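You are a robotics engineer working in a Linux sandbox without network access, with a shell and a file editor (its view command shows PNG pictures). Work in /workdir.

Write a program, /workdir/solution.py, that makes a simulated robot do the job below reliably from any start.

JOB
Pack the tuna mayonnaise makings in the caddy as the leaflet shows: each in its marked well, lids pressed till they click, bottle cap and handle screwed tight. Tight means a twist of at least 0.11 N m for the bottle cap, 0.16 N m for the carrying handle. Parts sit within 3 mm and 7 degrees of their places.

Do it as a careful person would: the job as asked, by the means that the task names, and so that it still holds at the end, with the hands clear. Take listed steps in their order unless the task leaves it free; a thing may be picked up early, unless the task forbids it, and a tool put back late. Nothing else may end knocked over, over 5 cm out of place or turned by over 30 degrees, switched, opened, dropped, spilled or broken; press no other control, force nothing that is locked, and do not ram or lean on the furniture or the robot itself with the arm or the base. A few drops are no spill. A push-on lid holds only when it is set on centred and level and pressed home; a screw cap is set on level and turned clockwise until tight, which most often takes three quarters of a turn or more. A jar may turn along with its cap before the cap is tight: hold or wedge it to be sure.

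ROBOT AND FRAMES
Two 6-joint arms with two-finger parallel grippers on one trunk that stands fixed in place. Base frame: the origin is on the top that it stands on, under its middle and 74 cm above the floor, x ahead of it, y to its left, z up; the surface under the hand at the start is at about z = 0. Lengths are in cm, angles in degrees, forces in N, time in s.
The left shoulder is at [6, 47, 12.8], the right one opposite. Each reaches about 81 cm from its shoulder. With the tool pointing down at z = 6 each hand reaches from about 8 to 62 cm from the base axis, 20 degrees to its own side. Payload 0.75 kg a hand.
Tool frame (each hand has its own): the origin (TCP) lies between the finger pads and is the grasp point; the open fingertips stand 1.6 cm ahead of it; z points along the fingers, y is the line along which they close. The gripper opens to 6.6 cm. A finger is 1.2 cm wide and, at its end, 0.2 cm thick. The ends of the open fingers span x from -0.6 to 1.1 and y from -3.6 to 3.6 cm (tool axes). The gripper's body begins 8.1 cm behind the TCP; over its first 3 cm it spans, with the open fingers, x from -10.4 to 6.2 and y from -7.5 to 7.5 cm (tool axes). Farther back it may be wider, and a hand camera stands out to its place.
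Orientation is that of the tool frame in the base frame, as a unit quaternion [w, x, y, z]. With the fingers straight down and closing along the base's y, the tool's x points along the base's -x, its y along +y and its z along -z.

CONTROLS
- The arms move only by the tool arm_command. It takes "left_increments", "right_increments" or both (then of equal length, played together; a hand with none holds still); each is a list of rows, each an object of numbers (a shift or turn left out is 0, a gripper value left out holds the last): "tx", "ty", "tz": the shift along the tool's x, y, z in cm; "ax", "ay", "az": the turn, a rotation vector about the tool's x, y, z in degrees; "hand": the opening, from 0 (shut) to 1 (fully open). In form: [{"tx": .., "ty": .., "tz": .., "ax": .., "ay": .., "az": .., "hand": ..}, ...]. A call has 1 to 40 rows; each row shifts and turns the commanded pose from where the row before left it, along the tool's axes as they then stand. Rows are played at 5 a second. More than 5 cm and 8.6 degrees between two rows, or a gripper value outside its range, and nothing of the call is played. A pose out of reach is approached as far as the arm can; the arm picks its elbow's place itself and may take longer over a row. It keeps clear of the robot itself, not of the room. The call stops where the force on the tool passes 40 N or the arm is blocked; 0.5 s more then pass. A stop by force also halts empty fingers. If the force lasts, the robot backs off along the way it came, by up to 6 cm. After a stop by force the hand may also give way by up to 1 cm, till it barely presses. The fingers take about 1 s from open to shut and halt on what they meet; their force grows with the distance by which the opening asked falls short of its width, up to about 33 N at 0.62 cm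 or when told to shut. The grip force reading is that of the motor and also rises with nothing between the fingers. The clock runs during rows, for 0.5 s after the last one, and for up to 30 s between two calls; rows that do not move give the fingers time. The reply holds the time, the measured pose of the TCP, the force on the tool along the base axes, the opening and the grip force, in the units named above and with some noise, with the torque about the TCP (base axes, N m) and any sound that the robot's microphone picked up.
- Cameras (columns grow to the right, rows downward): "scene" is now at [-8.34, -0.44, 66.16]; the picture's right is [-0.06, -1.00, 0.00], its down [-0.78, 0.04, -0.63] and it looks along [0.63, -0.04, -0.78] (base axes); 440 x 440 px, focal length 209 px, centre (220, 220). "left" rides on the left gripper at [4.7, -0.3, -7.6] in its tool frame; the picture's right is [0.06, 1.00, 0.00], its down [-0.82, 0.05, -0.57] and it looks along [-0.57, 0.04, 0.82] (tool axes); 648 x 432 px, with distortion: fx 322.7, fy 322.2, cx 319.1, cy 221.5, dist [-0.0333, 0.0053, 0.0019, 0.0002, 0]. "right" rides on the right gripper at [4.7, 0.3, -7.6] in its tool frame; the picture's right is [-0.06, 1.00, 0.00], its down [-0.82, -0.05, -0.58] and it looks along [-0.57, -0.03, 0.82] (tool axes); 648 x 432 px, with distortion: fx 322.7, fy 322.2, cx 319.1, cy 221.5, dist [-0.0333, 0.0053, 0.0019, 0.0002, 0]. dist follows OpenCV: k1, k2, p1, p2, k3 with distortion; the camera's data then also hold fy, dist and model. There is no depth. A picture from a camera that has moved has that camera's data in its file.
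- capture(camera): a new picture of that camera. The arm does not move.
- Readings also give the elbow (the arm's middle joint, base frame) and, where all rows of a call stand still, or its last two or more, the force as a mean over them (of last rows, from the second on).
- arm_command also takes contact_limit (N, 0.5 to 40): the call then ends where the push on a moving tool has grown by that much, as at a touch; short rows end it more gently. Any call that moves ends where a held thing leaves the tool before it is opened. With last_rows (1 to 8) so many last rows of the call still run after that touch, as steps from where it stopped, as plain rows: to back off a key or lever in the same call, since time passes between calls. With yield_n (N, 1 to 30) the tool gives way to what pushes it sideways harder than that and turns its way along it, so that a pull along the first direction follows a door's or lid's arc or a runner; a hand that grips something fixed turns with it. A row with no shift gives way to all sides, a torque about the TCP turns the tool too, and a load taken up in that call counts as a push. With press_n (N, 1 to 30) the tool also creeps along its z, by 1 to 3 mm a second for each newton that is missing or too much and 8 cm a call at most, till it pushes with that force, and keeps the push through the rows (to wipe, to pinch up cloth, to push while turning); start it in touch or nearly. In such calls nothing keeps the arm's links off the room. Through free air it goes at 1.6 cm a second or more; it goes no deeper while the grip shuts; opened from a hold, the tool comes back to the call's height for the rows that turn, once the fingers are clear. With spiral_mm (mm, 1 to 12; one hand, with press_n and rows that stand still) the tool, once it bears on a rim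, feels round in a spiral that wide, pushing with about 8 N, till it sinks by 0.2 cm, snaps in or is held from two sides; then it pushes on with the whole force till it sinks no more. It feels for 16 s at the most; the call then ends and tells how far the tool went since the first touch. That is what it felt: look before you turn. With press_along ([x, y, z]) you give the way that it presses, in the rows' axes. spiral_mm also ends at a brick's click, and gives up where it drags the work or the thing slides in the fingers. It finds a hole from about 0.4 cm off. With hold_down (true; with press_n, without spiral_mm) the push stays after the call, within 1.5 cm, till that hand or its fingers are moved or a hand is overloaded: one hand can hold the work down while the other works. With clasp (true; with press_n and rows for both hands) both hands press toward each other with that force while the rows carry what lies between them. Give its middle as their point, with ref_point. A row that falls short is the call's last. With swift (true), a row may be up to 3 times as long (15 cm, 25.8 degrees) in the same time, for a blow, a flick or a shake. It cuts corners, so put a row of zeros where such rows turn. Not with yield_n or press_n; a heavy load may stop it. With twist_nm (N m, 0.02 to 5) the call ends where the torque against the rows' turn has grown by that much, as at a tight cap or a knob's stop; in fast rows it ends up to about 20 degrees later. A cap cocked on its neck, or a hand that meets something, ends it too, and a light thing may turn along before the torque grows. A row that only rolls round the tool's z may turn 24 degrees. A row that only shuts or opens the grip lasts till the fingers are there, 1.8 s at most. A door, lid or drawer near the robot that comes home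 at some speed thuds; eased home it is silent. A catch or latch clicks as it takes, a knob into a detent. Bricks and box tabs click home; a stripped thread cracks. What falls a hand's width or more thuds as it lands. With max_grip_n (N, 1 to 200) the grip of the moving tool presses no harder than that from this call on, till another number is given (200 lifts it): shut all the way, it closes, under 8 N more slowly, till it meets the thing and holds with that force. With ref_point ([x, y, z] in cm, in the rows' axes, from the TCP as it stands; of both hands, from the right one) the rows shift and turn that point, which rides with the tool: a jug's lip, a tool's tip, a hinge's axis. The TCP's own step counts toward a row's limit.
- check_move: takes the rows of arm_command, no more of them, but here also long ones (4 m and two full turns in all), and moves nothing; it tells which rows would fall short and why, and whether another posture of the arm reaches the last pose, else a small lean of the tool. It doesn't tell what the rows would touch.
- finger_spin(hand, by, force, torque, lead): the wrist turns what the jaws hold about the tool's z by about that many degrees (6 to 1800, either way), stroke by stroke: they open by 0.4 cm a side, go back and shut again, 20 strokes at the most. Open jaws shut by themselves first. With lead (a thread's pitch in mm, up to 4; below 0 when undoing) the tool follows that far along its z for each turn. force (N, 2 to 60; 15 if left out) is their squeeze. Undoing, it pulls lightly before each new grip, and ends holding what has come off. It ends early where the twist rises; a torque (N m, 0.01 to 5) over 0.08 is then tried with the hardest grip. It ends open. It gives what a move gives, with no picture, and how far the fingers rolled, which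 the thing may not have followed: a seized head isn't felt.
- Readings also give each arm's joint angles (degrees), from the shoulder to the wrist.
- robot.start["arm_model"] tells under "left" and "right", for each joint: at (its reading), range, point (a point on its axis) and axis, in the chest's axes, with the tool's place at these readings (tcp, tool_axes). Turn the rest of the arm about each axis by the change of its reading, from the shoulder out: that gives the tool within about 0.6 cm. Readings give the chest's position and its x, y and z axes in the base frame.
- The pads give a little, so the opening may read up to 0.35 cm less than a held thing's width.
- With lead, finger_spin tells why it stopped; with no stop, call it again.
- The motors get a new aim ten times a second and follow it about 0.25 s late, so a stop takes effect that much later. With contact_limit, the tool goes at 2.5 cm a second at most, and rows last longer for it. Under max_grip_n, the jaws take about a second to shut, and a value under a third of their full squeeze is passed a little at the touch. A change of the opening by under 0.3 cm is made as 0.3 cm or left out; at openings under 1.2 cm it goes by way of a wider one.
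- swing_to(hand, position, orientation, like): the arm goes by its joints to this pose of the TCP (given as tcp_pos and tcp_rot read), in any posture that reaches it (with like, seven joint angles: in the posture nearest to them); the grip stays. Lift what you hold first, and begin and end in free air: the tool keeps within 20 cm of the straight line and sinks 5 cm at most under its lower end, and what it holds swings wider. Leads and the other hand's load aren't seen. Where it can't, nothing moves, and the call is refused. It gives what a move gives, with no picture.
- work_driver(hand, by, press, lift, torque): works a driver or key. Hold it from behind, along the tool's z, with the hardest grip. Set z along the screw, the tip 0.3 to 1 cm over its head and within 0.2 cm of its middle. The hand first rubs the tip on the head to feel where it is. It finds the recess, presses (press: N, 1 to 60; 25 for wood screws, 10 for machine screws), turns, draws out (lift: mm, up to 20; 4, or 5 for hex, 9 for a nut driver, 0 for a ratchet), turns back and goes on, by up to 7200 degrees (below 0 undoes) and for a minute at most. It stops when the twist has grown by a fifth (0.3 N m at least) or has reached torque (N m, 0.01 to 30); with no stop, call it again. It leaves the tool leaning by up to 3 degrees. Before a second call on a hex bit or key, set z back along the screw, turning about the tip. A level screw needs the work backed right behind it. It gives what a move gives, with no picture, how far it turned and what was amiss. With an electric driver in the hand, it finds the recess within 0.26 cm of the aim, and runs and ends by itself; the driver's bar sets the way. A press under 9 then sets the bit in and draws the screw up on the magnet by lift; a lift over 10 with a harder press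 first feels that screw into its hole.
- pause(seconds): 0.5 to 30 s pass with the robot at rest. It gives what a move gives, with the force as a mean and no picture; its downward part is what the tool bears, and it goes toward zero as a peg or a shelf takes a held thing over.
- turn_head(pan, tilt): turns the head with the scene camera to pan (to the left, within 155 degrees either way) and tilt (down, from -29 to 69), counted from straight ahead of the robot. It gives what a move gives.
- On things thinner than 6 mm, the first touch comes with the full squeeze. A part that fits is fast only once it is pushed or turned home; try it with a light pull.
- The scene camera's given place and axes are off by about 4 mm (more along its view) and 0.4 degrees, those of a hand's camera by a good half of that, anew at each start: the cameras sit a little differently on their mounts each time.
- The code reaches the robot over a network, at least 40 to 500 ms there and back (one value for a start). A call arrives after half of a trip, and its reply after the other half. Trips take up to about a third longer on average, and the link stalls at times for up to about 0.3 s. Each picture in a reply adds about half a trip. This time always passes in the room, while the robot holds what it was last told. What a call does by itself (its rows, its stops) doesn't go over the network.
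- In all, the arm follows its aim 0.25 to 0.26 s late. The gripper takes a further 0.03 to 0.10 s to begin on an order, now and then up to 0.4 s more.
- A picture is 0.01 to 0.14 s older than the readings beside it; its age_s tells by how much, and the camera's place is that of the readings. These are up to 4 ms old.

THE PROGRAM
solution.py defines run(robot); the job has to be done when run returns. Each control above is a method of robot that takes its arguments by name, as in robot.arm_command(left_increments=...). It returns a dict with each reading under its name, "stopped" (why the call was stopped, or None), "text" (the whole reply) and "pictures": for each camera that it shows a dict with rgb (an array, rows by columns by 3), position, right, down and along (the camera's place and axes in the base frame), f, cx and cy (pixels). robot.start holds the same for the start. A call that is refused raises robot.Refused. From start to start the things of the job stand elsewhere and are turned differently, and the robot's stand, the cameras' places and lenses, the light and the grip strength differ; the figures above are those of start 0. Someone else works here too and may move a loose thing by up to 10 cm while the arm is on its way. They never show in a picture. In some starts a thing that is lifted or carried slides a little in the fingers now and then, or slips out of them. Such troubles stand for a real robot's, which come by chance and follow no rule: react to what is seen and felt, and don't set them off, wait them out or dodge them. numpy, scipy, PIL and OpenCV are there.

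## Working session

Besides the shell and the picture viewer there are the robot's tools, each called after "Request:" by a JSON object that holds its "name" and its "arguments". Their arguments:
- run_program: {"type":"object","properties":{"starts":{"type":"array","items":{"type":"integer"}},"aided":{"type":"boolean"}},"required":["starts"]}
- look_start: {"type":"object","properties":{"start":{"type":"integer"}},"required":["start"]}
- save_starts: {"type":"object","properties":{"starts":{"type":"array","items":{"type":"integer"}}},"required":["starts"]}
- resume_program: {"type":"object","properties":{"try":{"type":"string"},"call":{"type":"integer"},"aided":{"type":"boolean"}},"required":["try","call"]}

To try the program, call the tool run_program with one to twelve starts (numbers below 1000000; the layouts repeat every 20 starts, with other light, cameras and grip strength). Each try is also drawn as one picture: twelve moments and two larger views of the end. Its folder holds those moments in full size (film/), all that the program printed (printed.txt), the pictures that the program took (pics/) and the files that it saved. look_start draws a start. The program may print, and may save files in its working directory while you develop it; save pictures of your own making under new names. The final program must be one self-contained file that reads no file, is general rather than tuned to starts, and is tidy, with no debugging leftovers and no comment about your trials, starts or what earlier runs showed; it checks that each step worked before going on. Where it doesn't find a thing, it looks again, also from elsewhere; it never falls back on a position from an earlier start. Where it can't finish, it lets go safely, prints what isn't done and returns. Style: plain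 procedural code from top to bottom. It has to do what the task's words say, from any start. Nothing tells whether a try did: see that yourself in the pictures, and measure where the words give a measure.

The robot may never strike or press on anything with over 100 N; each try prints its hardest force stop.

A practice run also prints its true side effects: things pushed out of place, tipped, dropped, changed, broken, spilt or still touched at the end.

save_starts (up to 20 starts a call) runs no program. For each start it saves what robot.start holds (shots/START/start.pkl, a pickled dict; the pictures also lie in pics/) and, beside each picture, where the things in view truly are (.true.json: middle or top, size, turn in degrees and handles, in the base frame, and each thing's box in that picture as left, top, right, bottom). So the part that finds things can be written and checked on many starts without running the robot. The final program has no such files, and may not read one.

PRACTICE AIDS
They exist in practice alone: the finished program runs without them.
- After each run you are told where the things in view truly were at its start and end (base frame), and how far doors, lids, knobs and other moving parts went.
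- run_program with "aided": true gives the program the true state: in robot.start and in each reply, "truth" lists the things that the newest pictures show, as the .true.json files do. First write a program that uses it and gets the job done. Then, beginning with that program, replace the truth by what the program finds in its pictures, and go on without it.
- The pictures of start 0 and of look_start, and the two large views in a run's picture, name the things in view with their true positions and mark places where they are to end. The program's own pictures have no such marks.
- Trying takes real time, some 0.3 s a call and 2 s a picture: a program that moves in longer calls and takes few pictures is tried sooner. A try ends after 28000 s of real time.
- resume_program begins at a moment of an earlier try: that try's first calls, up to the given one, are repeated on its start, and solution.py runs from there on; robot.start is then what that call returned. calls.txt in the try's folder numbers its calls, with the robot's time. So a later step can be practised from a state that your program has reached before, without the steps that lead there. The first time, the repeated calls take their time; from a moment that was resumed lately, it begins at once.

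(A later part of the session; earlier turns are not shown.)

```bash
cd /workdir && cat src/40_pictures.py src/45_world.py src/50_edges.py src/52_parts.py
```

```text
# ---------------------------------------------------------------- pictures

def make_view(picture, hand=None):
    """A picture with what the searches need: colour features, a mask and the camera's pose."""
    reported = shift(*picture['position'])
    axes = np.array([picture['right'], picture['down'], picture['along']], float).T
    reported[:3, :3] = Rotation.from_matrix(axes).as_matrix()
    image = cv2.GaussianBlur(picture['rgb'].astype(np.float32), (0, 0), 0.6)
    logs = np.log(image + 8)
    view = {'hand': hand, 'image': image, 'reported': reported, 'camera': reported,
            'colour': np.dstack([logs.mean(2), logs[..., 0] - logs[..., 1], logs[..., 2] - logs[..., 1]]),
            'focal': np.array([picture['f'], picture.get('fy', picture['f'])], float),
            'centre': np.array([picture['cx'], picture['cy']], float) - 0.5,
            'lens': np.array(picture.get('dist', np.zeros(5)), float),
            'free': np.ones(image.shape[:2], np.float32)}
    if hand:
        view.update(joints=read_joints(hand), on_tool=inv(read_pose(hand)) @ reported, opening=opening(hand))
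        place_camera(view)
    return view


def place_camera(view):
    """Puts the view's camera where the calibration says, and masks the fingers."""
    arm = ARMS[view['hand']]
    view['camera'] = corrected(view['hand'], view['joints'], view['reported'], arm['offsets']) @ motion(arm['mount'])
    view['tool'] = view['camera'] @ inv(view['on_tool'] @ motion(arm['mount']))
    hidden = np.zeros(view['free'].shape, np.uint8)
    for side in (-1, 1):
        cuts = [[(x, side * (view['opening'] / 2 + y), z) for x in (x0, x1) for y in (y0, y1)]
                for z, x0, x1, y0, y1 in FINGER]
        for near, far in zip(cuts, cuts[1:]):
            corners = project(view, apply(view['tool'], near + far))
            cv2.fillConvexPoly(hidden, cv2.convexHull(np.round(corners).astype(np.int32)), 1)
    view['free'] = 1 - cv2.dilate(hidden, np.ones((7, 7), np.uint8)).astype(np.float32)


def photograph(camera):
    picture = call('capture', camera=camera)['pictures'][camera]
    return make_view(picture, camera if camera in SIDE else None)


def project(view, points):
    """Pixels of points in the base frame."""
    local = (np.asarray(points, float) - view['camera'][:3, 3]) @ view['camera'][:3, :3]
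    depth = np.maximum(local[..., 2], 0.2)
    x, y = local[..., 0] / depth, local[..., 1] / depth
    k1, k2, p1, p2, k3 = view['lens']
    r2 = np.minimum(x * x + y * y, 3.0)
    gain = 1 + r2 * (k1 + r2 * (k2 + r2 * k3))
    bent = np.stack([x * gain + 2 * p1 * x * y + p2 * (r2 + 2 * x * x),
                     y * gain + p1 * (r2 + 2 * y * y) + 2 * p2 * x * y], -1)
    return np.clip(bent * view['focal'] + view['centre'], -5000, 5000)


def on_level(view, pixels, z):
    """The points at height z that these pixels show."""
    matrix = np.diag(np.r_[view['focal'], 1.0])
    matrix[:2, 2] = view['centre']
    flat = cv2.undistortPoints(np.asarray(pixels, float).reshape(-1, 1, 2), matrix, view['lens']).reshape(-1, 2)
    rays = np.c_[flat, np.ones(len(flat))] @ view['camera'][:3, :3].T
    eye = view['camera'][:3, 3]
    return eye + rays * ((z - eye[2]) / np.minimum(rays[:, 2], -1e-3))[:, None]


def sample(layer, pixels):
    """Values of a picture layer at pixels of any shape; zero outside the picture."""
    flat = np.asarray(pixels, np.float32).reshape(-1, 2)
    padded = np.zeros(((len(flat) // 1000 + 1) * 1000, 2), np.float32)
    padded[:len(flat)] = flat
    values = cv2.remap(layer, padded.reshape(-1, 1000, 2), None, cv2.INTER_LINEAR)
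    return values.reshape(len(padded), -1)[:len(flat)].reshape(np.shape(pixels)[:-1] + layer.shape[2:])
# ---------------------------------------------------------------- what stands where

def solids(without=(), moved=(None, None)):
    """All known solids but the named ones, with one part moved: their names, frames and sizes."""
    caddy, table = STATE['caddy'], STATE['table']
    listed = [('table', table, (200, 200, 0, -10, 0)),
              ('board', table @ shift(*BOARD_MIDDLE), (*BOARD_HALF, 0, -1, BOARD_TOP)),
              ('caddy', caddy, (*CADDY_HALF, 0.3, -CADDY_TOP, 0)),
              ('stud', caddy @ shift(*STUD), (0.6, 0.6, 0.6, -1, STUD_HEIGHT)),
              ('peg', table @ shift(*PEG), (0.35, 0.35, 0.35, 0, PEG_TOP)),
              ('leaflet', table @ shift(LEAFLET_FOOT) @ turn('y', LEAFLET_LEAN) @ shift(3), LEAFLET),
              ('mast', np.eye(4), (3.0, 3.0, 3.0, 0, 70)), ('mast', np.eye(4), (6.0, 6.0, 6.0, 0, 2))]
    for name, thing in THINGS.items():
        pose = moved[1] if name == moved[0] else pose_of(name)
        listed += [(name, pose, solid) for solid in SHAPES[thing['kind']] if pose is not None]
    for hand in SIDE:
        tool = tool_pose(hand)
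        listed += [('wall', shift(y=SIDE[hand] * (HAND_OUT + 20)), (200, 20, 0, 0, 200))]
        listed += [(hand, tool @ shift((x0 + x1) / 2), ((x1 - x0) / 2, half, 0, z0, z1)) for x0, x1, half, z0, z1 in BODY]
        listed += [(hand, tool @ shift(PAD_X, side * (opening(hand) / 2 + half)), (wide, half, 0, z0, z1))
                   for side in (-1, 1) for wide, half, z0, z1 in ((1.0, 0.45, -0.5, TIP_Z), (2.3, 1.3, -7.8, -0.5))]
    names, frames, sizes = zip(*(solid for solid in listed if solid[0] not in without))
    return np.array(names), inv(np.array(frames)).astype(np.float32), np.array(sizes, np.float32)


def holder(name):
    return next((hand for hand, arm in ARMS.items() if arm['held'] == name), None)


def pose_of(name):
    """Where a part is; None if that is not known."""
    hand, thing = holder(name), THINGS[name]
    if hand:
        return tool_pose(hand) @ ARMS[hand]['grip']
    return STATE['caddy'] @ thing['pose'] if thing['packed'] else thing['pose']


def set_pose(name, pose, packed=False):
    """Notes where a part rests; what is packed goes along with the caddy."""
    THINGS[name].update(pose=inv(STATE['caddy']) @ pose if packed else pose, packed=packed)


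def middle_of(kind, pose):
    return apply(pose, (0, 0, HEIGHT[kind] / 2))


def lying_pose(kind, place, direction):
    """The pose of a part that lies on its side at this place."""
    height, slope = LYING[kind]
    return shift(*place) @ shift(z=height) @ turn('z', direction) @ turn('y', slope) @ shift(z=-HEIGHT[kind] / 2)


def distances(points, world):
    """How far each point is outside each solid: an array of solids by points."""
    _, frames, sizes = world
    x, y, z = (frames[:, :3, :3] @ np.asarray(points, np.float32).T + frames[:, :3, 3:]).transpose(1, 0, 2)
    half_x, half_y, corner, low, high = sizes.T[:, :, None]

    def joined(a, b):
        return np.hypot(np.maximum(a, 0), np.maximum(b, 0)) + np.minimum(np.maximum(a, b), 0)

    return joined(joined(np.abs(x) - half_x + corner, np.abs(y) - half_y + corner) - corner,
                  np.maximum(low - z, z - high))


def in_sight_of(view, points, moved=(None, None)):
    """Which of these points no solid hides from the view's camera."""
    rays = view['camera'][:3, 3] - points
    steps = np.r_[0.3, 0.6, np.arange(1.0, 14.0, 0.7)]
    along = points[:, None] + unit(rays)[:, None] * steps[:, None]
    world = solids(('table', 'board', 'leaflet', 'wall', 'mast', 'left', 'right'), moved)
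    depth = distances(along.reshape(-1, 3), world).min(0).reshape(len(points), len(steps))
    central = -unit(rays) @ view['camera'][:3, 2] > 0.55
    return central & (depth > np.interp(steps, (0.3, 2.0, 4.0), (-0.1, -0.05, 0.15))).all(1)


def perimeter(solid, spacing):
    """Points round a solid's cross-section, and their outward normals."""
    half_x, half_y, corner = solid[:3]
    points, normals = [], []
    for quarter, signs in enumerate(np.array([[1, 1], [-1, 1], [-1, -1], [1, -1]])):
        middle = signs * (half_x - corner, half_y - corner)
        count = max(3, int(corner * np.pi / 2 / spacing))
        angles = (quarter + (np.arange(count) + 0.5) / count) * np.pi / 2
        normals += list(np.c_[np.cos(angles), np.sin(angles)])
        points += list(middle + corner * np.array(normals[-count:]))
        ahead = np.round([-np.sin(quarter * np.pi / 2), np.cos(quarter * np.pi / 2)])
        onward = np.array([-ahead[1], ahead[0]])
        for length in np.arange(spacing / 2, -2 * middle @ onward, spacing):
            points.append(middle + corner * ahead + length * onward)
            normals.append(ahead)
    return np.pad(points, ((0, 0), (0, 1))), np.pad(normals, ((0, 0), (0, 1)))


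def skin(kind):
    """Points on a part's surface."""
    return np.vstack([perimeter(solid, 1.2)[0] + (0, 0, z) for solid in SHAPES[kind]
                      for z in np.linspace(solid[3], solid[4], 2 + int((solid[4] - solid[3]) / 1.6))])


def hand_points(width):
    """Points on the gripper at this opening."""
    points = []
    for z in (TIP_Z, 1.1, 0.5, 0.0, -0.8, -1.6, -2.4, -3.3, -4.2, -5.4, -6.5):
        x0, x1, y0, y1 = (np.interp(-z, -FINGER[:, 0], column) for column in FINGER[:, 1:].T)
        points += [(x, side * (width / 2 + y), z) for side in (-1, 1) for y in (y0, y1)
                   for x in np.linspace(x0, x1, 3)]
    for x0, x1, half, z0, z1 in BODY:
        xs, ys, zs = (np.linspace(a, b, 2 + int((b - a) / 2.3)) for a, b in ((x0, x1), (-half, half), (z0, z1)))
        points += [(x, y, z) for x in xs for y in ys for z in zs if x in (x0, x1) or abs(y) == half or z == z1]
    return np.array(points)


def room(points, world):
    """The least distance from these points to any solid."""
    return float(distances(points.reshape(-1, 3), world).min())
# ---------------------------------------------------------------- fitting outlines to pictures
# An outline is an array with a row for each edge point: its place, the edge's direction, the
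# direction to the edge's outer side, and the weights of brightness and the two colour features
# that make the inner side score higher than the outer (all zero: any change of colour will do).

ANY = (0.0, 0.0, 0.0)
BRIGHT = (1.5, 0.0, 0.0)


def edge_rows(points, along, outward, contrast):
    return np.hstack([np.broadcast_to(np.asarray(part, float), np.shape(points))
                      for part in (points, along, outward, contrast)])


def circle(radius, z, contrast, middle=(0.0, 0.0), count=48):
    angles = np.linspace(0, 2 * np.pi, count, endpoint=False)
    radial = np.c_[np.cos(angles), np.sin(angles), np.zeros(count)]
    return edge_rows(np.r_[middle, z] + radius * radial, np.cross([0, 0, 1], radial), radial, contrast)


def segment(start, end, outward, contrast, spacing=0.35):
    start, end = np.asarray(start, float), np.asarray(end, float)
    count = max(2, int(np.linalg.norm(end - start) / spacing))
    points = start + ((np.arange(count) + 0.5) / count)[:, None] * (end - start)
    return edge_rows(points, unit(end - start), outward, contrast)


def rectangle(half, z, contrast, middle=(0.0, 0.0), spacing=0.35):
    sides = []
    for outward in np.array([[1, 0, 0], [0, 1, 0], [-1, 0, 0], [0, -1, 0]]):
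        mid = np.r_[middle, z] + outward * np.r_[half, 0]
        run_on = 0.88 * np.cross([0, 0, 1], outward) * np.r_[half, 0]
        sides.append(segment(mid - run_on, mid + run_on, outward, contrast, spacing))
    return np.vstack(sides)


def tint_contrast(tint, ground=0.0):
    difference = np.asarray(tint) - ground
    return np.r_[0.0, difference / (difference @ difference)]


def edge_pixels(view, pose, outline):
    """Pixels of the outline's points, and the unit normals to their outer side."""
    pixels = project(view, apply(pose, outline[:, :3]))
    along = project(view, apply(pose, outline[:, :3] + 0.01 * outline[:, 3:6])) - pixels
    outward = project(view, apply(pose, outline[:, :3] + 0.01 * outline[:, 6:9])) - pixels
    normals = unit(np.c_[along[:, 1], -along[:, 0]])
    return pixels, normals * np.where((normals * outward).sum(1) < 0, -1, 1)[:, None]


def step_strength(steps, contrast):
    """How well changes of the colour features, inner less outer, answer to the expected ones."""
    unsigned = np.linalg.norm(steps * [1.5, 2.5, 2.5], axis=-1)
    return np.where(np.abs(contrast).sum(-1) > 0, (steps * contrast).sum(-1), unsigned)


def trace(view, pose, outline, reach):
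    """Seeks each point's edge across the outline: its pixel and normal, if found and if in sight."""
    pixels, normals = edge_pixels(view, pose, outline)
    across = np.arange(-reach - 3, reach + 3.01, 0.5)
    track = pixels[:, None] + across[:, None] * normals[:, None]
    free = ndimage.binary_erosion(sample(view['free'], track) > 0.99, np.ones((1, 9)))
    slope = -2 * ndimage.gaussian_filter1d(sample(view['colour'], track), 2, axis=1, order=1, mode='nearest')
    strength = step_strength(slope, outline[:, None, 9:]) * free
    best = (np.minimum(strength, 0.3) * (1 - 0.6 * (across / (reach + 3)) ** 2) + 0.05 * strength).argmax(1)
    rows = np.arange(len(outline))
    change = np.linalg.norm(ndimage.gaussian_filter1d(sample(view['image'], track), 1.5, axis=1, order=1,
                                                      mode='nearest'), axis=2)
    near = np.clip(best[:, None] + np.arange(-3, 4), 1, len(across) - 2)
    peak = near[rows, change[rows[:, None], near].argmax(1)]
    before, top, after = (change[rows, peak + k] for k in (-1, 0, 1))
    found = (strength[rows, best] > 0.035) & (top >= before) & (top >= after)
    place = across[peak] + 0.25 * np.clip((before - after) / np.minimum(before - 2 * top + after, -1e-6), -2, 2)
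    return pixels + place[:, None] * normals, normals, found, free[:, len(across) // 2]


def fit(views, pose, outline_for, spread, reaches=(8, 4, 3), about=None):
    """Moves a pose until its outline lies on the pictures' edges.

    spread tells how far the pose may be off along and about its own axes, or those of the frame
    about. The result holds the pose, the count and share of the visible points that agree, and
    the covariance of the move."""
    about = pose if about is None else about
    inside = inv(about) @ pose
    spread = np.maximum(np.asarray(spread, float), 1e-3)
    step, agree, visible, covariance = np.zeros(6), 0, 0, np.diag(spread ** 2)
    for reach in reaches:
        marks, visible, now = [], 0, about @ motion(step) @ inside
        for view in views:
            outline = outline_for(view, now)
            if len(outline):
                pixels, normals, found, in_sight = trace(view, now, outline, reach)
                found &= in_sight
                marks.append((view, outline[found, :3], pixels[found], normals[found]))
                visible += in_sight.sum()

        def misses(trial):
            moved = about @ motion(trial) @ inside
            return np.concatenate([np.zeros(0)] + [((project(seen, apply(moved, points)) - at) * across).sum(1)
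                                                   for seen, points, at, across in marks])

        for _ in range(5):
            miss = misses(step)
            slopes = np.array([misses(step + nudge) - miss for nudge in 1e-3 * np.eye(6)]).T / 1e-3
            weights = 1 / (1 + (miss / (0.22 * reach)) ** 2) ** 1.5 / 2.0
            covariance = inv(slopes.T @ (slopes * weights[:, None]) + np.diag(spread ** -2.0))
            step = step - covariance @ (slopes.T @ (weights * miss) + step / spread ** 2)
        agree = int((np.abs(misses(step)) < 1.2).sum())
    return {'pose': about @ motion(step) @ inside, 'agree': agree, 'share': agree / max(visible, 1),
            'covariance': covariance}


def scan(view, pose, outline, shifts, gap=3.0):
    """Scores the outline at the pose moved by each of these shifts in the base frame."""
    _, normals = edge_pixels(view, pose, outline)
    pixels = project(view, apply(pose, outline[:, :3]) + shifts[:, None])
    inner, outer = pixels - gap * normals, pixels + gap * normals
    free = (sample(view['free'], inner) > 0.99) & (sample(view['free'], outer) > 0.99)
    strength = step_strength(sample(view['colour'], inner) - sample(view['colour'], outer), outline[:, 9:])
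    return (np.clip(strength, -0.7, 0.7) * free).mean(1) / 0.7


def level_shifts(reach, spacing):
    steps = np.arange(-reach, reach + 1e-6, spacing)
    return np.array([(x, y, 0.0) for x in steps for y in steps])
# ---------------------------------------------------------------- the parts' outlines

def solid_outline(solid, eye, rim, crease=None, ends=(True, True), spacing=0.3):
    """The silhouette of a solid seen from the eye, and the crease round the end that faces it."""
    low, high = solid[3:]
    points, normals = perimeter(solid, spacing)
    facing = ((eye - points) * normals).sum(1) > 0
    up = np.array([0.0, 0.0, 1.0])
    rows = []
    for z, outward, seen, wanted in ((low, -up, eye[2] < low, ends[0]), (high, up, eye[2] > high, ends[1])):
        along = np.cross(up, normals)
        if wanted:
            rows.append(edge_rows(points + z * up, along, normals + outward, rim)[facing != seen])
        if wanted and seen and crease is not None:
            rows.append(edge_rows(points + z * up, along, normals - outward, crease)[facing])
    points, normals = perimeter(solid, 0.05)
    facing = ((eye - points) * normals).sum(1) > 0
    for k in np.flatnonzero(facing != np.roll(facing, 1)):
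        rows.append(segment(points[k] + low * up, points[k] + high * up, normals[k], rim, spacing))
    return np.vstack([np.zeros((0, 12))] + rows)


def lemon_outline(eye):
    """The lemons on the faces of the bottle that are turned to the eye."""
    angles = np.linspace(0, 2 * np.pi, 28, endpoint=False)
    angles = angles[np.abs(np.sin(angles)) > 0.3]
    cos, sin, zero = np.cos(angles), np.sin(angles), 0 * angles
    middle = np.array([SHAPES['bottle'][0][0], 0.0, LEMON[0]])
    face = edge_rows(middle + np.c_[zero, LEMON[1] * cos, LEMON[2] * sin], np.c_[zero, -LEMON[1] * sin, LEMON[2] * cos],
                     np.c_[zero, cos, sin], tint_contrast(TINTS['bottle']))
    rows = [np.zeros((0, 12))]
    for quarter in (turn('z', angle)[:3, :3] for angle in range(0, 360, 90)):
        if unit(eye - quarter @ middle) @ quarter[:, 0] > 0.2:
            rows.append(np.hstack([face[:, k:k + 3] @ quarter.T for k in (0, 3, 6)] + [face[:, 9:]]))
    return np.vstack(rows)


def part_outline(name, eye):
    """The edges that a part shows to an eye at this place in the part's frame."""
    kind = THINGS[name]['kind']
    shape = SHAPES[kind]
    coloured = tint_contrast(TINTS[name]) if name in TINTS else ANY
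    if kind == 'pot':
        mouth = circle(POT_MOUTH, shape[0][4], ANY, count=44)
        mouth = mouth[(mouth[:, 6:9] @ unit(eye[:3] * (1, 1, 0)) > -0.3) & (eye[2] > shape[0][4])]
        return np.vstack([solid_outline(shape[0], eye, ANY if THINGS[name]['packed'] else coloured), mouth])
    if kind == 'lid':
        window = circle(LID_WINDOW, shape[0][4] * (eye[2] > 0), np.negative(BRIGHT), count=36)
        return np.vstack([solid_outline(shape[0], eye, ANY, BRIGHT), window])
    if kind == 'cap':
        return solid_outline(shape[0], eye, coloured, spacing=0.2)
    if kind == 'bottle':
        return np.vstack([solid_outline(shape[0], eye, ANY), lemon_outline(eye),
                          solid_outline(shape[2], eye, ANY, ANY, ends=(False, True), spacing=0.2)])
    points, normals = perimeter(shape[0], 0.15)
    collar = edge_rows(points + (0, 0, shape[0][4]), np.cross((0, 0, 1), normals), (0, 0, -1), coloured)
    return np.vstack([solid_outline(shape[0], eye, ANY, ends=(True, False), spacing=0.2),
                      collar[(unit(eye - collar[:, :3]) * normals).sum(1) > 0.3],
                      solid_outline(shape[1], eye, coloured, ends=(False, False)),
                      solid_outline(shape[3], eye, coloured, ends=(False, True), spacing=0.2)])


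def visible_outline(view, name, pose):
    outline = part_outline(name, apply(inv(pose), view['camera'][:3, 3]))
    return outline[in_sight_of(view, apply(pose, outline[:, :3]), (name, pose))]


def fit_part(name, views, pose, spread, reaches=(8, 4, 3), about=None):
    """Fits a part's outline to the pictures, leaving out the edges that something hides."""
    return fit(views, pose, lambda view, trial: visible_outline(view, name, trial), spread, reaches, about)
```

```bash
cd /workdir && cat src/55_travel.py src/60_calibrate.py src/65_seek.py
```

```text
# ---------------------------------------------------------------- travelling

def within_reach(hand, pose):
    """The pose, drawn toward the shoulder as far as the arm's length asks for."""
    for _ in range(80):
        if inverse(hand, pose)[2] - ARMS[hand]['offsets'][2] > JOINT_LOW[2] + 4:
            break
        pose = shift(*(0.25 * unit(ARMS[hand]['shoulder'][:2] - pose[:2, 3]))) @ pose
    return pose


def raised(hand, pose, height):
    return within_reach(hand, shift(z=height) @ pose)


def gap_along(hand, poses):
    """How near the hand and its load come to anything at these poses."""
    arm, points = ARMS[hand], hand_points(opening(hand))
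    if arm['held']:
        points = np.vstack([points, apply(arm['grip'], skin(THINGS[arm['held']]['kind']))])
    return room(np.array([apply(pose, points) for pose in poses]), solids((hand, arm['held'])))


def route(hand, goal, stride):
    """The lowest way up, across and down to the goal that is clear; None if there is none."""
    start = tool_pose(hand)
    ends = min(gap_along(hand, [start, goal]), 0.6) - 0.3
    lowest = max(start[2, 3], goal[2, 3])
    for level in np.arange(lowest, max(lowest + 1, 38), 1.5):
        up, over = (raised(hand, pose, level - pose[2, 3]) for pose in (start, goal))
        legs = [[within_reach(hand, pose) for pose in line(hand, a, b, step)]
                for a, b, step in ((start, up, 1.5), (up, over, stride), (over, goal, 1.5))]
        if (gap_along(hand, legs[1]) > 2.0 and gap_along(hand, legs[0] + legs[2]) > ends
                and min(joint_room(hand, pose) for pose in legs[1] + [goal]) > 0):
            return sum((leg + leg[-1:] * (len(leg) > 1) for leg in legs), [])
    return None


def swing(hand, start, goal):
    """Pitches the hand between two poses in its arm's plane, which leads safely through a straight wrist."""
    poses = line(hand, start, goal)
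    if gap_along(hand, poses) < 0.5:
        raise Setback(f'the {hand} hand has no room to turn')
    follow(hand, poses)


def travel(hand, goal, required=True):
    """Takes the hand to the goal over whatever stands between."""
    poses = route(hand, goal, 2.2 if ARMS[hand]['held'] else 3.2)
    if poses is None and required:
        raise Setback(f'the {hand} hand has no clear way')
    if poses is not None:
        follow(hand, poses)
    return poses is not None


def parking_pose(hand):
    return shift(30, -42 * SIDE[hand], 25) @ pointing_down(0)


def park(hand):
    """Takes the hand out of the other's way."""
    place = parking_pose(hand)
    if np.linalg.norm(tool_pose(hand)[:3, 3] - place[:3, 3]) > 3:
        travel(hand, place)
# ---------------------------------------------------------------- finding the caddy and calibrating

def well_outline(count=48):
    return np.vstack([circle(WELL_RING, 0.0, tint_contrast(WELL_TINTS[name], WOOD), place, count)
                      for name, place in WELLS.items()])


def caddy_outline(view, pose):
    outline = np.vstack([well_outline(), rectangle(CADDY_HALF, 0.0, (1.2, 0, 0), spacing=0.7),
                         rectangle([BOTTLE_WELL_HALF] * 2, 0.065, (0.0, -1.3, 2.2), BOTTLE_WELL)])
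    return outline[in_sight_of(view, apply(pose, outline[:, :3]))]


def locate_caddy():
    """Finds the caddy roughly with the scene camera."""
    for attempt in range(3):
        if attempt:
            call('turn_head', pan=25.0 * (-1) ** attempt, tilt=50.0)
        view = photograph('scene')
        shifts, best = level_shifts(24, 0.8), (0.0, None)
        for yaw in range(-180, 180, 8):
            pose = shift(34, 0, CADDY_TOP) @ turn('z', yaw)
            scores = scan(view, pose, well_outline(8), shifts, gap=2.0)
            if scores.max() > best[0]:
                best = (scores.max(), shift(*shifts[scores.argmax()]) @ pose)
        if best[0] > 0.4:
            pose = fit([view], best[1], lambda *_: well_outline(24), (1, 1, 0, 0, 0, 6), (3, 2))['pose']
            return STATE.update(caddy=pose, table=pose @ shift(z=-CADDY_TOP))
    raise Setback('the caddy was not found')


def sight_caddy(view, reach):
    """The caddy's pose as this picture shows it, sought within reach of where it is expected."""
    pose, shifts, best = STATE['caddy'], level_shifts(reach, 0.3), (-1.0, None)
    for yaw in ((-4, 0, 4) if reach > 1 else (0,)):
        scores = scan(view, pose @ turn('z', yaw), well_outline(24), shifts, gap=5.0)
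        if scores.max() > best[0]:
            best = (scores.max(), shift(*shifts[scores.argmax()]) @ pose @ turn('z', yaw))
    result = fit([view], best[1], caddy_outline, (2, 2, 2, 5, 5, 5), (14, 8, 5, 3, 3))
    return result if result['share'] > 0.75 and result['agree'] > 130 else None


def solve_calibration(sightings):
    """Joint offsets, camera mounts and the caddy's pose that explain all sightings of the caddy."""
    start = STATE['caddy']
    spread = np.r_[[1.0, 1.0, 1.0, 3.0, 2.0, 3.0, 0.3, 0.3, 0.3, 0.3, 0.3, 0.3] * 2, 2.0, 2.0, 5.0]

    def caddy_at(values):
        return start @ motion([values[24], values[25], 0, 0, 0, values[26]])

    def misses(values):
        parts = [values / spread]
        for view, in_camera, weights in sightings:
            own = values[:12] if view['hand'] == 'left' else values[12:24]
            camera = corrected(view['hand'], view['joints'], view['reported'], own[:6]) @ motion(own[6:])
            parts.append(weights @ step_of(inv(camera @ in_camera) @ caddy_at(values)))
        return np.concatenate(parts)

    values = least_squares(misses, np.zeros(27), loss='soft_l1', f_scale=3.0, max_nfev=25).x
    for hand, own in (('left', values[:12]), ('right', values[12:24])):
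        ARMS[hand].update(offsets=own[:6], mount=own[6:])
    STATE.update(caddy=caddy_at(values), table=caddy_at(values) @ shift(z=-CADDY_TOP))


def viewpoint(target, distance, yaw, lean=0.0, slant=0.0):
    """A tool pose from which the camera sees the target in the open part of its picture."""
    pose = pointing_down(yaw, lean) @ turn('x', slant)
    return shift(*target) @ pose @ shift(-4.7 + 0.33 * distance, 0, 7.6 - 0.94 * distance)


def calibrate():
    """Shows each hand the caddy from several sides and learns how its readings are off."""
    sightings = []
    for hand, side in SIDE.items():
        count = 0
        for distance, yaw, lean, slant in ((26, 20, 5, 0), (22, -55, 0, 12), (18, -10, 18, -8), (20, 45, 28, 0),
                                           (18, 110, 12, 8), (22, 150, -5, -14), (17, 60, -6, 0), (27, 70, 16, 6),
                                           (24, 0, 12, 0), (24, 90, 20, 0), (20, 35, 10, 0)):
            pose = viewpoint(STATE['caddy'][:3, 3], distance, side * yaw, lean, side * slant)
            if count >= 8 or not travel(hand, within_reach(hand, pose), required=False):
                continue
            view = photograph(hand)
            result = sight_caddy(view, 0.9) if count >= 2 else None
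            result = result or sight_caddy(view, 4.0)
            if result:
                floor = np.diag([0.03, 0.03, 0.03, 0.07, 0.07, 0.07]) ** 2
                weights = np.linalg.cholesky(inv(0.1 * result['covariance'] + floor)).T
                sightings.append((view, inv(view['camera']) @ result['pose'], weights))
                solve_calibration(sightings)
                count += 1
        if count < 5:
            raise Setback(f'the {hand} hand could not be calibrated on the caddy')
        park(hand)
# ---------------------------------------------------------------- finding the parts

def paint(colour, tint):
    """How much these colour features look like the tint, from 0 to 1."""
    size = np.linalg.norm(tint, axis=-1)
    red, blue = np.transpose(unit(np.asarray(tint)))
    along, across = colour[..., 1] * red + colour[..., 2] * blue, colour[..., 2] * red - colour[..., 1] * blue
    return np.clip(along / size / 0.25 - 1, 0, 1) * np.exp(-0.5 * (across / (0.07 + 0.25 * np.abs(along))) ** 2)


def colour_match(view, name, pose):
    """How well the colours just inside the part's edges are those that it should have there."""
    outline = visible_outline(view, name, pose)
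    pixels, normals = edge_pixels(view, pose, outline)
    distance = np.linalg.norm(pose[:3, 3] - view['camera'][:3, 3])
    inside = pixels - max(1.5, 35 / distance) * normals
    free = sample(view['free'], inside) > 0.99
    colour, contrast = sample(view['colour'], inside)[free], outline[free, 9:]
    tinted, plain = np.abs(contrast[:, 1:]).sum(1) > 0, np.abs(contrast).sum(1) == 0
    tints = contrast[tinted, 1:] / (contrast[tinted, 1:] ** 2).sum(1)[:, None]
    matches = [paint(colour[tinted], tints)]
    if THINGS[name]['kind'] != 'pot':
        matches.append(np.exp(-0.5 * (np.linalg.norm(colour[plain, 1:], axis=1) / 0.2) ** 2))
    return min([match.mean() for match in matches if len(match) > 4], default=1.0)


def spots(view, name):
    """Where the picture may show the part's mark: pixels with their strengths."""
    kind, cell = THINGS[name]['kind'], 0.3
    height, blur, inner, outer, least = MARKS[kind]
    if kind in ('lid', 'handle'):
        layer = view['colour'] @ (BRIGHT if kind == 'lid' else tint_contrast(TINTS[name]))
    else:
        layer = paint(view['colour'], TINTS[name])
    x, y = np.mgrid[-6:72:cell, -62:62:cell]
    grid = np.dstack([x, y, 0 * x + BOARD_TOP + height])
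    pixels = project(view, grid)
    weight, total = (cv2.GaussianBlur(sample(np.float32(values * view['free']), pixels), (0, 0), blur / cell)
                     for values in (1, layer))
    near = np.linalg.norm(grid - view['camera'][:3, 3], axis=2) < 50
    mean = np.where((weight > 0.6) & near, total / np.maximum(weight, 0.6), np.nan)
    ways = [turn('z', angle)[:2, 0] / cell for angle in range(0, 360, 45)]
    steps = [np.roll(mean, np.round(inner * way).astype(int), (0, 1))
             - np.roll(mean, np.round(outer * way).astype(int), (0, 1)) for way in ways]
    strength = np.sort(np.nan_to_num(steps), axis=0)[2:5].mean(0)
    peaks = (strength == ndimage.maximum_filter(strength, 9)) & (strength > least)
    return list(zip(strength[peaks], pixels[peaks]))


def resting_poses(kind):
    """The ways in which a part may rest at the origin, each with the place of its mark on it."""
    if kind == 'bottle':
        lemon = (-SHAPES[kind][0][0], 0, LEMON[0])
        return [(pose, lemon) for yaw in range(0, 360, 15) for pose in (turn('z', yaw), lying_pose(kind, (0, 0, 0), yaw))]
    mark = (0, 0, GRIP_HEIGHT[kind] if kind == 'handle' else MARKS[kind][0])
    directions = {'handle': range(0, 360, 8), 'pot': range(0, 360, 20)}.get(kind, ())
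    return [(np.eye(4), mark)] + [(lying_pose(kind, (0, 0, 0), direction), mark) for direction in directions]


def ground_heights(point, margin):
    """The heights of the surfaces that lie under this point or within the margin of it."""
    on_caddy = (np.abs(apply(inv(STATE['caddy']), point)[:2]) - CADDY_HALF).max()
    on_board = (np.abs(apply(inv(STATE['table']), point)[:2] - BOARD_MIDDLE) - BOARD_HALF).max()
    surfaces = ((CADDY_TOP, on_caddy < margin), (BOARD_TOP, on_board < margin and on_caddy > -margin),
                (0.0, on_board > -margin))
    return [height for height, there in surfaces if there]


def guesses(view, name, pixel):
    """Poses that would put the part's mark at this pixel without running into anything known."""
    kind, world, found = THINGS[name]['kind'], solids((name, 'table', 'board', 'wall', 'peg', 'stud', *SIDE)), []
    for pose, mark in resting_poses(kind):
        at = apply(pose, mark)
        for ground in (0.0, BOARD_TOP, CADDY_TOP):
            point = on_level(view, pixel, ground + at[2])[0]
            guess = shift(*(point - at)) @ pose
            sight = point + np.linspace(0, 0.6, 14)[:, None] * (view['camera'][:3, 3] - point)
            facing = kind != 'bottle' or unit(view['camera'][:3, 3] - point) @ pose[:3, 0] < -0.2
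            if (facing and ground in ground_heights(middle_of(kind, guess), 1.0) and room(sight, world) > -0.2
                    and room(apply(guess, [(0, 0, 1), (0, 0, HEIGHT[kind])]), world) > 0):
                found.append(guess)
    return found


def likelihood(name, pose):
    return 0.8 if THINGS[name]['kind'] == 'pot' and tilt(pose) > 45 else 1.0


def judge(view, name, pose, slack=1.0):
    """Fits the part near this pose and rates from 0 to 1 how well the picture bears it out."""
    kind = THINGS[name]['kind']
    lean = 8.0 if kind == 'lid' else slack * (2.0 if tilt(pose) > 3 else 0.5)
    spread = (0.6, 0.6, min(0.25 * slack, 0.8), lean, lean, 5.0 * (kind == 'bottle' or tilt(pose) > 45))
    result = fit_part(name, [view], pose, spread, (9, 5, 3), shift(*middle_of(kind, pose)))
    pose = result['pose']
    whole = len(part_outline(name, apply(inv(pose), view['camera'][:3, 3])))
    result['paint'] = colour_match(view, name, pose)
    edges = min(result['share'], 1.6 * result['agree'] / whole)
    result['rating'] = edges * min(1.0, result['paint'] / 0.55) * likelihood(name, pose)
    return result


def best_match(view, name, poses, reach):
    """The best fit of the part within reach of any of these poses."""
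    shifts, ranked = level_shifts(reach, 0.25), []
    for pose in poses:
        outline = part_outline(name, apply(inv(pose), view['camera'][:3, 3]))
        distance = np.linalg.norm(pose[:3, 3] - view['camera'][:3, 3])
        scores = scan(view, pose, outline[::2], shifts, gap=max(2.0, 70 / distance))
        ranked.append((scores.max() * likelihood(name, pose), shift(*shifts[scores.argmax()]) @ pose))
    ranked.sort(key=lambda entry: -entry[0])
    results = [judge(view, name, pose) for score, pose in ranked[:4] if score > max(0.08, 0.7 * ranked[0][0])]
    return max(results, key=rating, default=None)


def rating(result):
    return result['rating'] if result else 0.0


def identify(name, views):
    """The fit of the part that these pictures bear out best; None if they show nothing like it."""
    candidates = [(strength, view, pixel) for view in views for strength, pixel in spots(view, name)]
    best, tried = None, 0
    for _, view, pixel in sorted(candidates, key=lambda candidate: -candidate[0]):
        poses = guesses(view, name, pixel)
        tried += bool(poses)
        result = best_match(view, name, poses, 2.0 if THINGS[name]['kind'] == 'pot' else 1.0)
        best = max(best, result, key=rating)
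        if rating(best) > 0.78 - 0.004 * tried or tried > 60:
            break
    return best
```

```bash
cd /workdir && cat src/70_plan.py src/72_look.py src/75_handle.py
```

```text
# ---------------------------------------------------------------- choosing hand and grip

def width_of(name, grip):
    """How wide the part is where this grip, the part's pose in the tool frame, pinches it."""
    shape = SHAPES[THINGS[name]['kind']]
    height = apply(inv(grip), PINCH)[2]
    return 2 * next((solid for solid in shape if height < solid[4]), shape[-1])[0]


def open_width(name, grip):
    return min(width_of(name, grip) + 1.8, FULL_OPENING)


def turns_of(name):
    """The turns about its axis that leave a part as it was."""
    return [turn('z', angle) for angle in range(0, 360, 90 if name == 'bottle' else 10)]


def grips_of(name, leans):
    """Grips that lean this far from the part's axis, each with its cost."""
    kind, grips = THINGS[name]['kind'], []
    for lean in leans:
        across = abs(lean) > 45
        on_axis = name in THREADS and lean == 0
        for rank, height in enumerate(SIDE_GRIP_HEIGHTS.get(kind, ()) if across else [GRIP_HEIGHT[kind]]):
            pose = shift(z=height) @ pointing_down(0, lean) @ shift(*-PINCH) @ shift(PAD_X * on_axis, 0, 0.3 * across)
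            grips.append((inv(pose), abs(abs(lean) - 90 * across) / 25 + 0.2 * rank))
    return grips


def ease(hand, pose, points, worlds):
    """How comfortable a pose and the way down to it are; None if they are out of the question."""
    if pose[2, 2] > -0.7:
        return None
    joints = min(joint_room(hand, pose) - 5, joint_room(hand, shift(z=2.5) @ pose))
    if joints < 0:
        return None
    way = [raised(hand, pose, height) for height in (0, 1, 2, 3.5, 5, 7)] + [pose @ shift(z=-back) for back in (2, 4, 6)]
    swept = np.array([apply(station, points) for station in way])
    ground, beside = room(swept[0], worlds[0]), room(swept, worlds[1])
    if ground < -0.05 or beside < 0.05:
        return None
    q = inverse(hand, pose)
    return (min(joints / 12, 1) + 2.5 * min(beside / 1.5, 1) ** 0.5 + min(ground / 0.2, 1)
            - abs(q[3]) / 60 - abs(q[5]) / 400)


def best_pose(hand, name, grip, place, without=()):
    """The easiest tool pose that holds the part at this place, and its ease."""
    over_caddy = (np.abs(apply(inv(STATE['caddy']), place[:3, 3])[:2]) < CADDY_HALF).all()
    ground = ('table', 'board', 'caddy') if over_caddy else ('table', 'board')
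    everything = set(solids()[0])
    worlds = solids(everything - set(ground)), solids((name, *SIDE, *ground, *without))
    points, best = hand_points(open_width(name, grip)), (None, -np.inf)
    for spin in turns_of(name):
        pose = place @ spin @ inv(grip)
        score = ease(hand, pose, points, worlds)
        if score is not None and score > best[1]:
            best = (pose, score)
    return best


def plan(name, grips, goals, hands=SIDE, pose=None):
    """The best hand, grip and goal for carrying a part from where it is; None if no hand can do it.

    Each goal is a place with the names of what the part is to touch there."""
    best = (-np.inf, None)
    for hand in hands:
        for grip, cost in grips:
            score = best_pose(hand, name, grip, pose_of(name) if pose is None else pose)[1] - cost
            for goal in goals if score + 4.5 > best[0] else ():
                total = score + (best_pose(hand, name, grip, *goal)[1] if goal else 4.5)
                if total > best[0]:
                    best = (total, {'hand': hand, 'grip': grip, 'goal': goal, 'ease': total})
    return best[1]
# ---------------------------------------------------------------- looking

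def outlooks(table):
    """The hands and poses for a table of places to look at, each with its place."""
    for hand, side in SIDE.items():
        for (x, y), yaw, lean in table:
            target = apply(STATE['table'], (x, -side * y, BOARD_TOP))
            yield hand, within_reach(hand, viewpoint(target, 30, -side * yaw, lean)), target


def look_from(hand, pose):
    """The picture from this pose in a list; an empty list if the hand cannot go there."""
    park(other(hand))
    if not ARMS[hand]['held'] and opening(hand) < FULL_OPENING - 0.3:
        set_opening(hand, FULL_OPENING)
    return [photograph(hand)] if travel(hand, pose, required=False) else []


def survey():
    """Looks over the whole table and notes where the parts are."""
    views = [view for hand, pose, _ in outlooks(SURVEY) for view in look_from(hand, pose)]
    for name in THINGS:
        result = identify(name, views) if pose_of(name) is None else None
        if rating(result) > CONVINCING:
            set_pose(name, result['pose'])


def search(name):
    """Looks for a part from one place after another, beginning where it was last seen."""
    near, best = THINGS[name]['last seen'], None
    stations = list(outlooks(SECOND_LOOKS + SURVEY))
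    if near is not None:
        hand = 'left' if near[1] > 0 else 'right'
        yaw = heading(near - ARMS[hand]['shoulder'])
        stations += [(hand, within_reach(hand, viewpoint(near * (1, 1, 0), 32, yaw, 12)), near)]
        stations.sort(key=lambda station: np.linalg.norm(station[2] - near))
    for count, (hand, pose, _) in enumerate(stations):
        best = max(best, identify(name, look_from(hand, pose)), key=rating)
        if rating(best) > max(0.65 - 0.02 * count, CONVINCING):
            break
    if rating(best) < 0.45:
        raise Setback(f'the {name} was not found')
    set_pose(name, best['pose'])


def lose(name):
    THINGS[name].update({'last seen': pose_of(name)[:3, 3], 'pose': None, 'packed': False})


def look_at(view, name):
    """Corrects a part's pose by a close picture of where it should be."""
    before, packed = pose_of(name), THINGS[name]['packed']
    result = max(judge(view, name, before), best_match(view, name, [before], 1.25), key=rating)
    if rating(result) < 0.5:
        result = max(result, judge(view, name, result['pose'], 12.0), key=rating)
    STATE['last'] = result
    if rating(result) > (0.25 if packed else 0.4):
        return set_pose(name, result['pose'], packed)
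    lose(name)
    result = identify(name, [view])
    if rating(result) > CONVINCING:
        set_pose(name, result['pose'])
    raise Setback(f'the {name} is not where it was')


def resight_caddy(view):
    """Brings the caddy's pose up to date and tells by what motion it has changed."""
    before = STATE['caddy']
    level = shift(before[0, 3], before[1, 3], CADDY_TOP) @ turn('z', heading(before[:3, 0]))
    result = fit([view], level, caddy_outline, (0.4, 0.4, 0.15, 0.1, 0.1, 0.7), (12, 6, 3))
    STATE['last'] = result
    if result['share'] < 0.4 or result['agree'] < 20:
        STATE['caddy in doubt'] = True
        raise Setback('the caddy is not where it was')
    STATE['caddy'] = result['pose']
    return result['pose'] @ inv(before)


def refind_caddy():
    """Seeks the caddy all round the place where it was."""
    for hand, yaw in (('right', 20), ('left', -20), ('right', 70), ('left', -70)):
        for view in look_from(hand, within_reach(hand, viewpoint(STATE['caddy'][:3, 3], 30, yaw, 8))):
            start, shifts = STATE['caddy'], level_shifts(12, 0.5)
            poses = [start @ turn('z', angle) for angle in range(-40, 41, 4)]
            scores = np.array([scan(view, pose, well_outline(16), shifts, gap=4.0) for pose in poses])
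            k, j = np.unravel_index(scores.argmax(), scores.shape)
            STATE['caddy'] = shift(*shifts[j]) @ poses[k]
            for _ in range(2):
                result = fit([view], STATE['caddy'], caddy_outline, (1, 1, 0.1, 0.1, 0.1, 4), (10, 5, 3))
                STATE['caddy'] = result['pose']
            if result['share'] > 0.6 and result['agree'] > 80:
                STATE['caddy in doubt'] = False
                return
            STATE['caddy'] = start
    raise Setback('the caddy was not found again')
# ---------------------------------------------------------------- picking up and setting down

def grasp_pose(hand, name, grip, place, without=()):
    pose = best_pose(hand, name, grip, place, without)[0]
    if pose is None:
        raise Setback(f'the {hand} hand has no room at the {name}')
    return pose


def check_grip(hand):
    """Measures how the part sits in the fingers and returns the picture."""
    arm = ARMS[hand]
    name, view = arm['held'], photograph(hand)
    if opening(hand) < width_of(name, arm['grip']) - 0.7:
        raise Setback(f'the {name} has left the fingers')
    spread, pinch = np.array([0.3, 0.08, 0.3, 0.4, 2.0, 0.5]), view['tool'] @ shift(*PINCH)
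    result = fit_part(name, [view], pose_of(name), spread, (16, 8, 4, 3), pinch)
    if result['share'] < 0.6:
        slid = [pinch @ shift(z=slide) @ turn('y', lean) @ inv(pinch) @ pose_of(name)
                for slide in (0.0, 0.5, 1.0) for lean in (-10, 0, 10)]
        trials = [fit_part(name, [view], pose, 1.5 * spread, (16, 8, 4, 3), pinch) for pose in slid]
        best = max(trials, key=lambda trial: trial['share'])
        result = best if best['share'] > result['share'] + 0.1 else result
    STATE['last'] = result
    arm['grip'] = inv(view['tool']) @ result['pose']
    return view


def close_on(hand, name, grasp):
    """Brings the open fingers round the part, shuts them on it and tells how they hold it."""
    grip = inv(grasp) @ pose_of(name)
    near = grasp @ shift(z=-2.0)
    set_opening(hand, open_width(name, grip))
    move(hand, near, 1.0)
    settle(hand, near, 0.2)
    if not ARMS[other(hand)]['held']:
        before = pose_of(name)
        look_at(photograph(hand), name)
        change = middle_of(THINGS[name]['kind'], pose_of(name)) - middle_of(THINGS[name]['kind'], before)
        if np.linalg.norm(change) > 0.6:
            raise Setback(f'the {name} has shifted')
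        grasp = shift(*change) @ grasp
    move(hand, grasp, 0.5)
    settle(hand, grasp, 0.12, tries=3)
    squeeze(hand, SQUEEZE)
    if abs(opening(hand) - width_of(name, grip)) > 0.6:
        raise Setback(f'the fingers did not shut on the {name} as they should')
    grip = inv(tool_pose(hand)) @ pose_of(name)
    return shift(y=-apply(grip, [0, 0, apply(inv(grip), PINCH)[2]])[1]) @ grip


def pick(hand, name, grip):
    """Takes a close look at the part, grasps it and lifts it."""
    park(other(hand))
    set_opening(hand, FULL_OPENING)
    travel(hand, raised(hand, grasp_pose(hand, name, grip, pose_of(name)) @ shift(z=-6), 1))
    look_at(photograph(hand), name)
    grasp = grasp_pose(hand, name, grip, pose_of(name))
    ARMS[hand].update(grip=close_on(hand, name, grasp), held=name)
    move(hand, raised(hand, grasp, 3), 0.8)
    check_grip(hand)


def let_go(hand, packed=False):
    """Opens the fingers and draws them back."""
    arm = ARMS[hand]
    name = arm['held']
    set_pose(name, pose_of(name), packed)
    set_opening(hand, open_width(name, arm['grip']))
    arm['held'] = None
    move(hand, within_reach(hand, tool_pose(hand) @ shift(z=-6)), 1.0)


def put_down(hand, place):
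    """Sets the held part down on open ground and looks where it has come to rest."""
    name, grip = ARMS[hand]['held'], ARMS[hand]['grip']
    tool = grasp_pose(hand, name, grip, place)
    travel(hand, raised(hand, tool, 2.5))
    place = tool @ grip
    check_grip(hand)
    tool = place @ inv(ARMS[hand]['grip'])
    move(hand, shift(z=-0.1) @ tool, 0.4)
    let_go(hand)
    look_at(photograph(hand), name)


def stage_places(name):
    """The free places in front of the board where the part can rest the way up that it is."""
    kind, spots = THINGS[name]['kind'], [apply(STATE['table'], (*spot, 0)) for spot in STAGE]
    if tilt(pose_of(name)) < 45:
        places = [shift(*spot) @ turn('z', yaw) for spot in spots for yaw in ((0, 45) if kind == 'bottle' else (0,))]
    else:
        places = [lying_pose(kind, spot, direction) for spot in spots for direction in range(-150, 0, 30)]
    world = solids((name, 'table', *SIDE))
    return [place for place in places if room(apply(place, skin(kind)), world) > 1.0]


def hand_over(name):
    """The left hand turns its load upright in front of the board and the right takes it from above."""
    left, world = ARMS['left'], solids((name, 'table', 'board', *SIDE))
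    spots = [apply(STATE['table'], (*spot, 0)) for spot in STAGE]
    spot = max(spots, key=lambda place: min(room(place + (0, 0, 3), world), 7.0))
    yaw = heading(spot - left['shoulder'])
    level = pointing_down(yaw, heading((-left['grip'][2, 2], -left['grip'][0, 2])) % 360) @ shift(*-PINCH)
    load = np.vstack([hand_points(opening('left')), apply(left['grip'], skin(THINGS[name]['kind']))])
    level = shift(spot[0], spot[1], 3.0 - apply(level, load)[:, 2].min()) @ level
    upright = shift(spot[0], spot[1], 12) @ pointing_down(yaw) @ shift(*-PINCH)
    travel('left', upright)
    swing('left', upright, level)
    try:
        settle('left', level, 0.3)
        check_grip('left')
        grip = grips_of(name, [0])[0][0]
        set_opening('right', FULL_OPENING)
        travel('right', raised('right', grasp_pose('right', name, grip, pose_of(name)), 5.5))
        spread = (0.5, 0.5, 0.5, 1.5, 1.5, 2 * (name == 'bottle'))
        result = fit_part(name, [photograph('right')], pose_of(name), spread, (20, 10, 4, 3))
        STATE['last'] = result
        left['grip'] = inv(tool_pose('left')) @ result['pose']
        grasp = grasp_pose('right', name, grip, pose_of(name))
        grip = close_on('right', name, grasp)
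        set_opening('left', FULL_OPENING)
        left['held'] = None
        ARMS['right'].update(held=name, grip=grip)
        move('left', level @ shift(z=-5), 1.0)
        travel('right', shift(8, -22, 1) @ grasp)
    finally:
        swing('left', level @ shift(z=-5), upright @ shift(x=8))
    park('left')
    check_grip('right')


def set_aside(hand):
    """Puts the held part down in front of the board."""
    name = ARMS[hand]['held']
    places = [place for place in stage_places(name) if best_pose(hand, name, ARMS[hand]['grip'], place)[0] is not None]
    if not places:
        raise Setback(f'there is no free place for the {name}')
    put_down(hand, places[0])


def fits_grip(hand, goal):
    """Whether the hand can set its load at the goal as it holds it; a thread needs a straight hand."""
    name, grip = ARMS[hand]['held'], ARMS[hand]['grip']
    return (name not in THREADS or tilt(grip) > 174) and best_pose(hand, name, grip, *goal)[0] is not None


def carrying_plan(name, goal, pose=None):
    """How to take a part toward its goal: from above, or by its side if it lies."""
    if tilt(pose_of(name) if pose is None else pose) > 45:
        return plan(name, grips_of(name, (90, 75, 105, 62)), [None], ['left'], pose)
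    return plan(name, grips_of(name, (0,) if name in THREADS else (0, 10, 20, 28, 35)), [goal], SIDE, pose)


def restage(name, goal):
    """Moves a part that no hand can carry to its goal to a place from where one can."""
    leans = (0, 10, 20, 28, 35, 44) if tilt(pose_of(name)) < 45 else (90, -90, 75, -75, 105, -105, 60, -60, 120, -120)
    places = [(place, ()) for place in stage_places(name) if carrying_plan(name, goal, place)]
    choice = plan(name, grips_of(name, leans), places)
    if not choice:
        raise Setback(f'no hand can get at the {name}')
    pick(choice['hand'], name, choice['grip'])
    put_down(choice['hand'], choice['goal'][0])


def fetch(name, goal):
    """Gets the part into a hand that can set it at the goal, and tells which hand that is."""
    for _ in range(4):
        hand = holder(name)
        if hand and tilt(pose_of(name)) > 45:
            if hand == 'left' and ARMS[hand]['grip'][0, 2] < -0.7:
                hand_over(name)
            else:
                set_aside(hand)
            hand = holder(name)
        if hand and fits_grip(hand, goal):
            return hand
        if hand:
            set_aside(hand)
        if pose_of(name) is None:
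            search(name)
        choice = carrying_plan(name, goal)
        if choice:
            pick(choice['hand'], name, choice['grip'])
        else:
            restage(name, goal)
    raise Setback(f'the {name} could not be taken in a useful grip')
```

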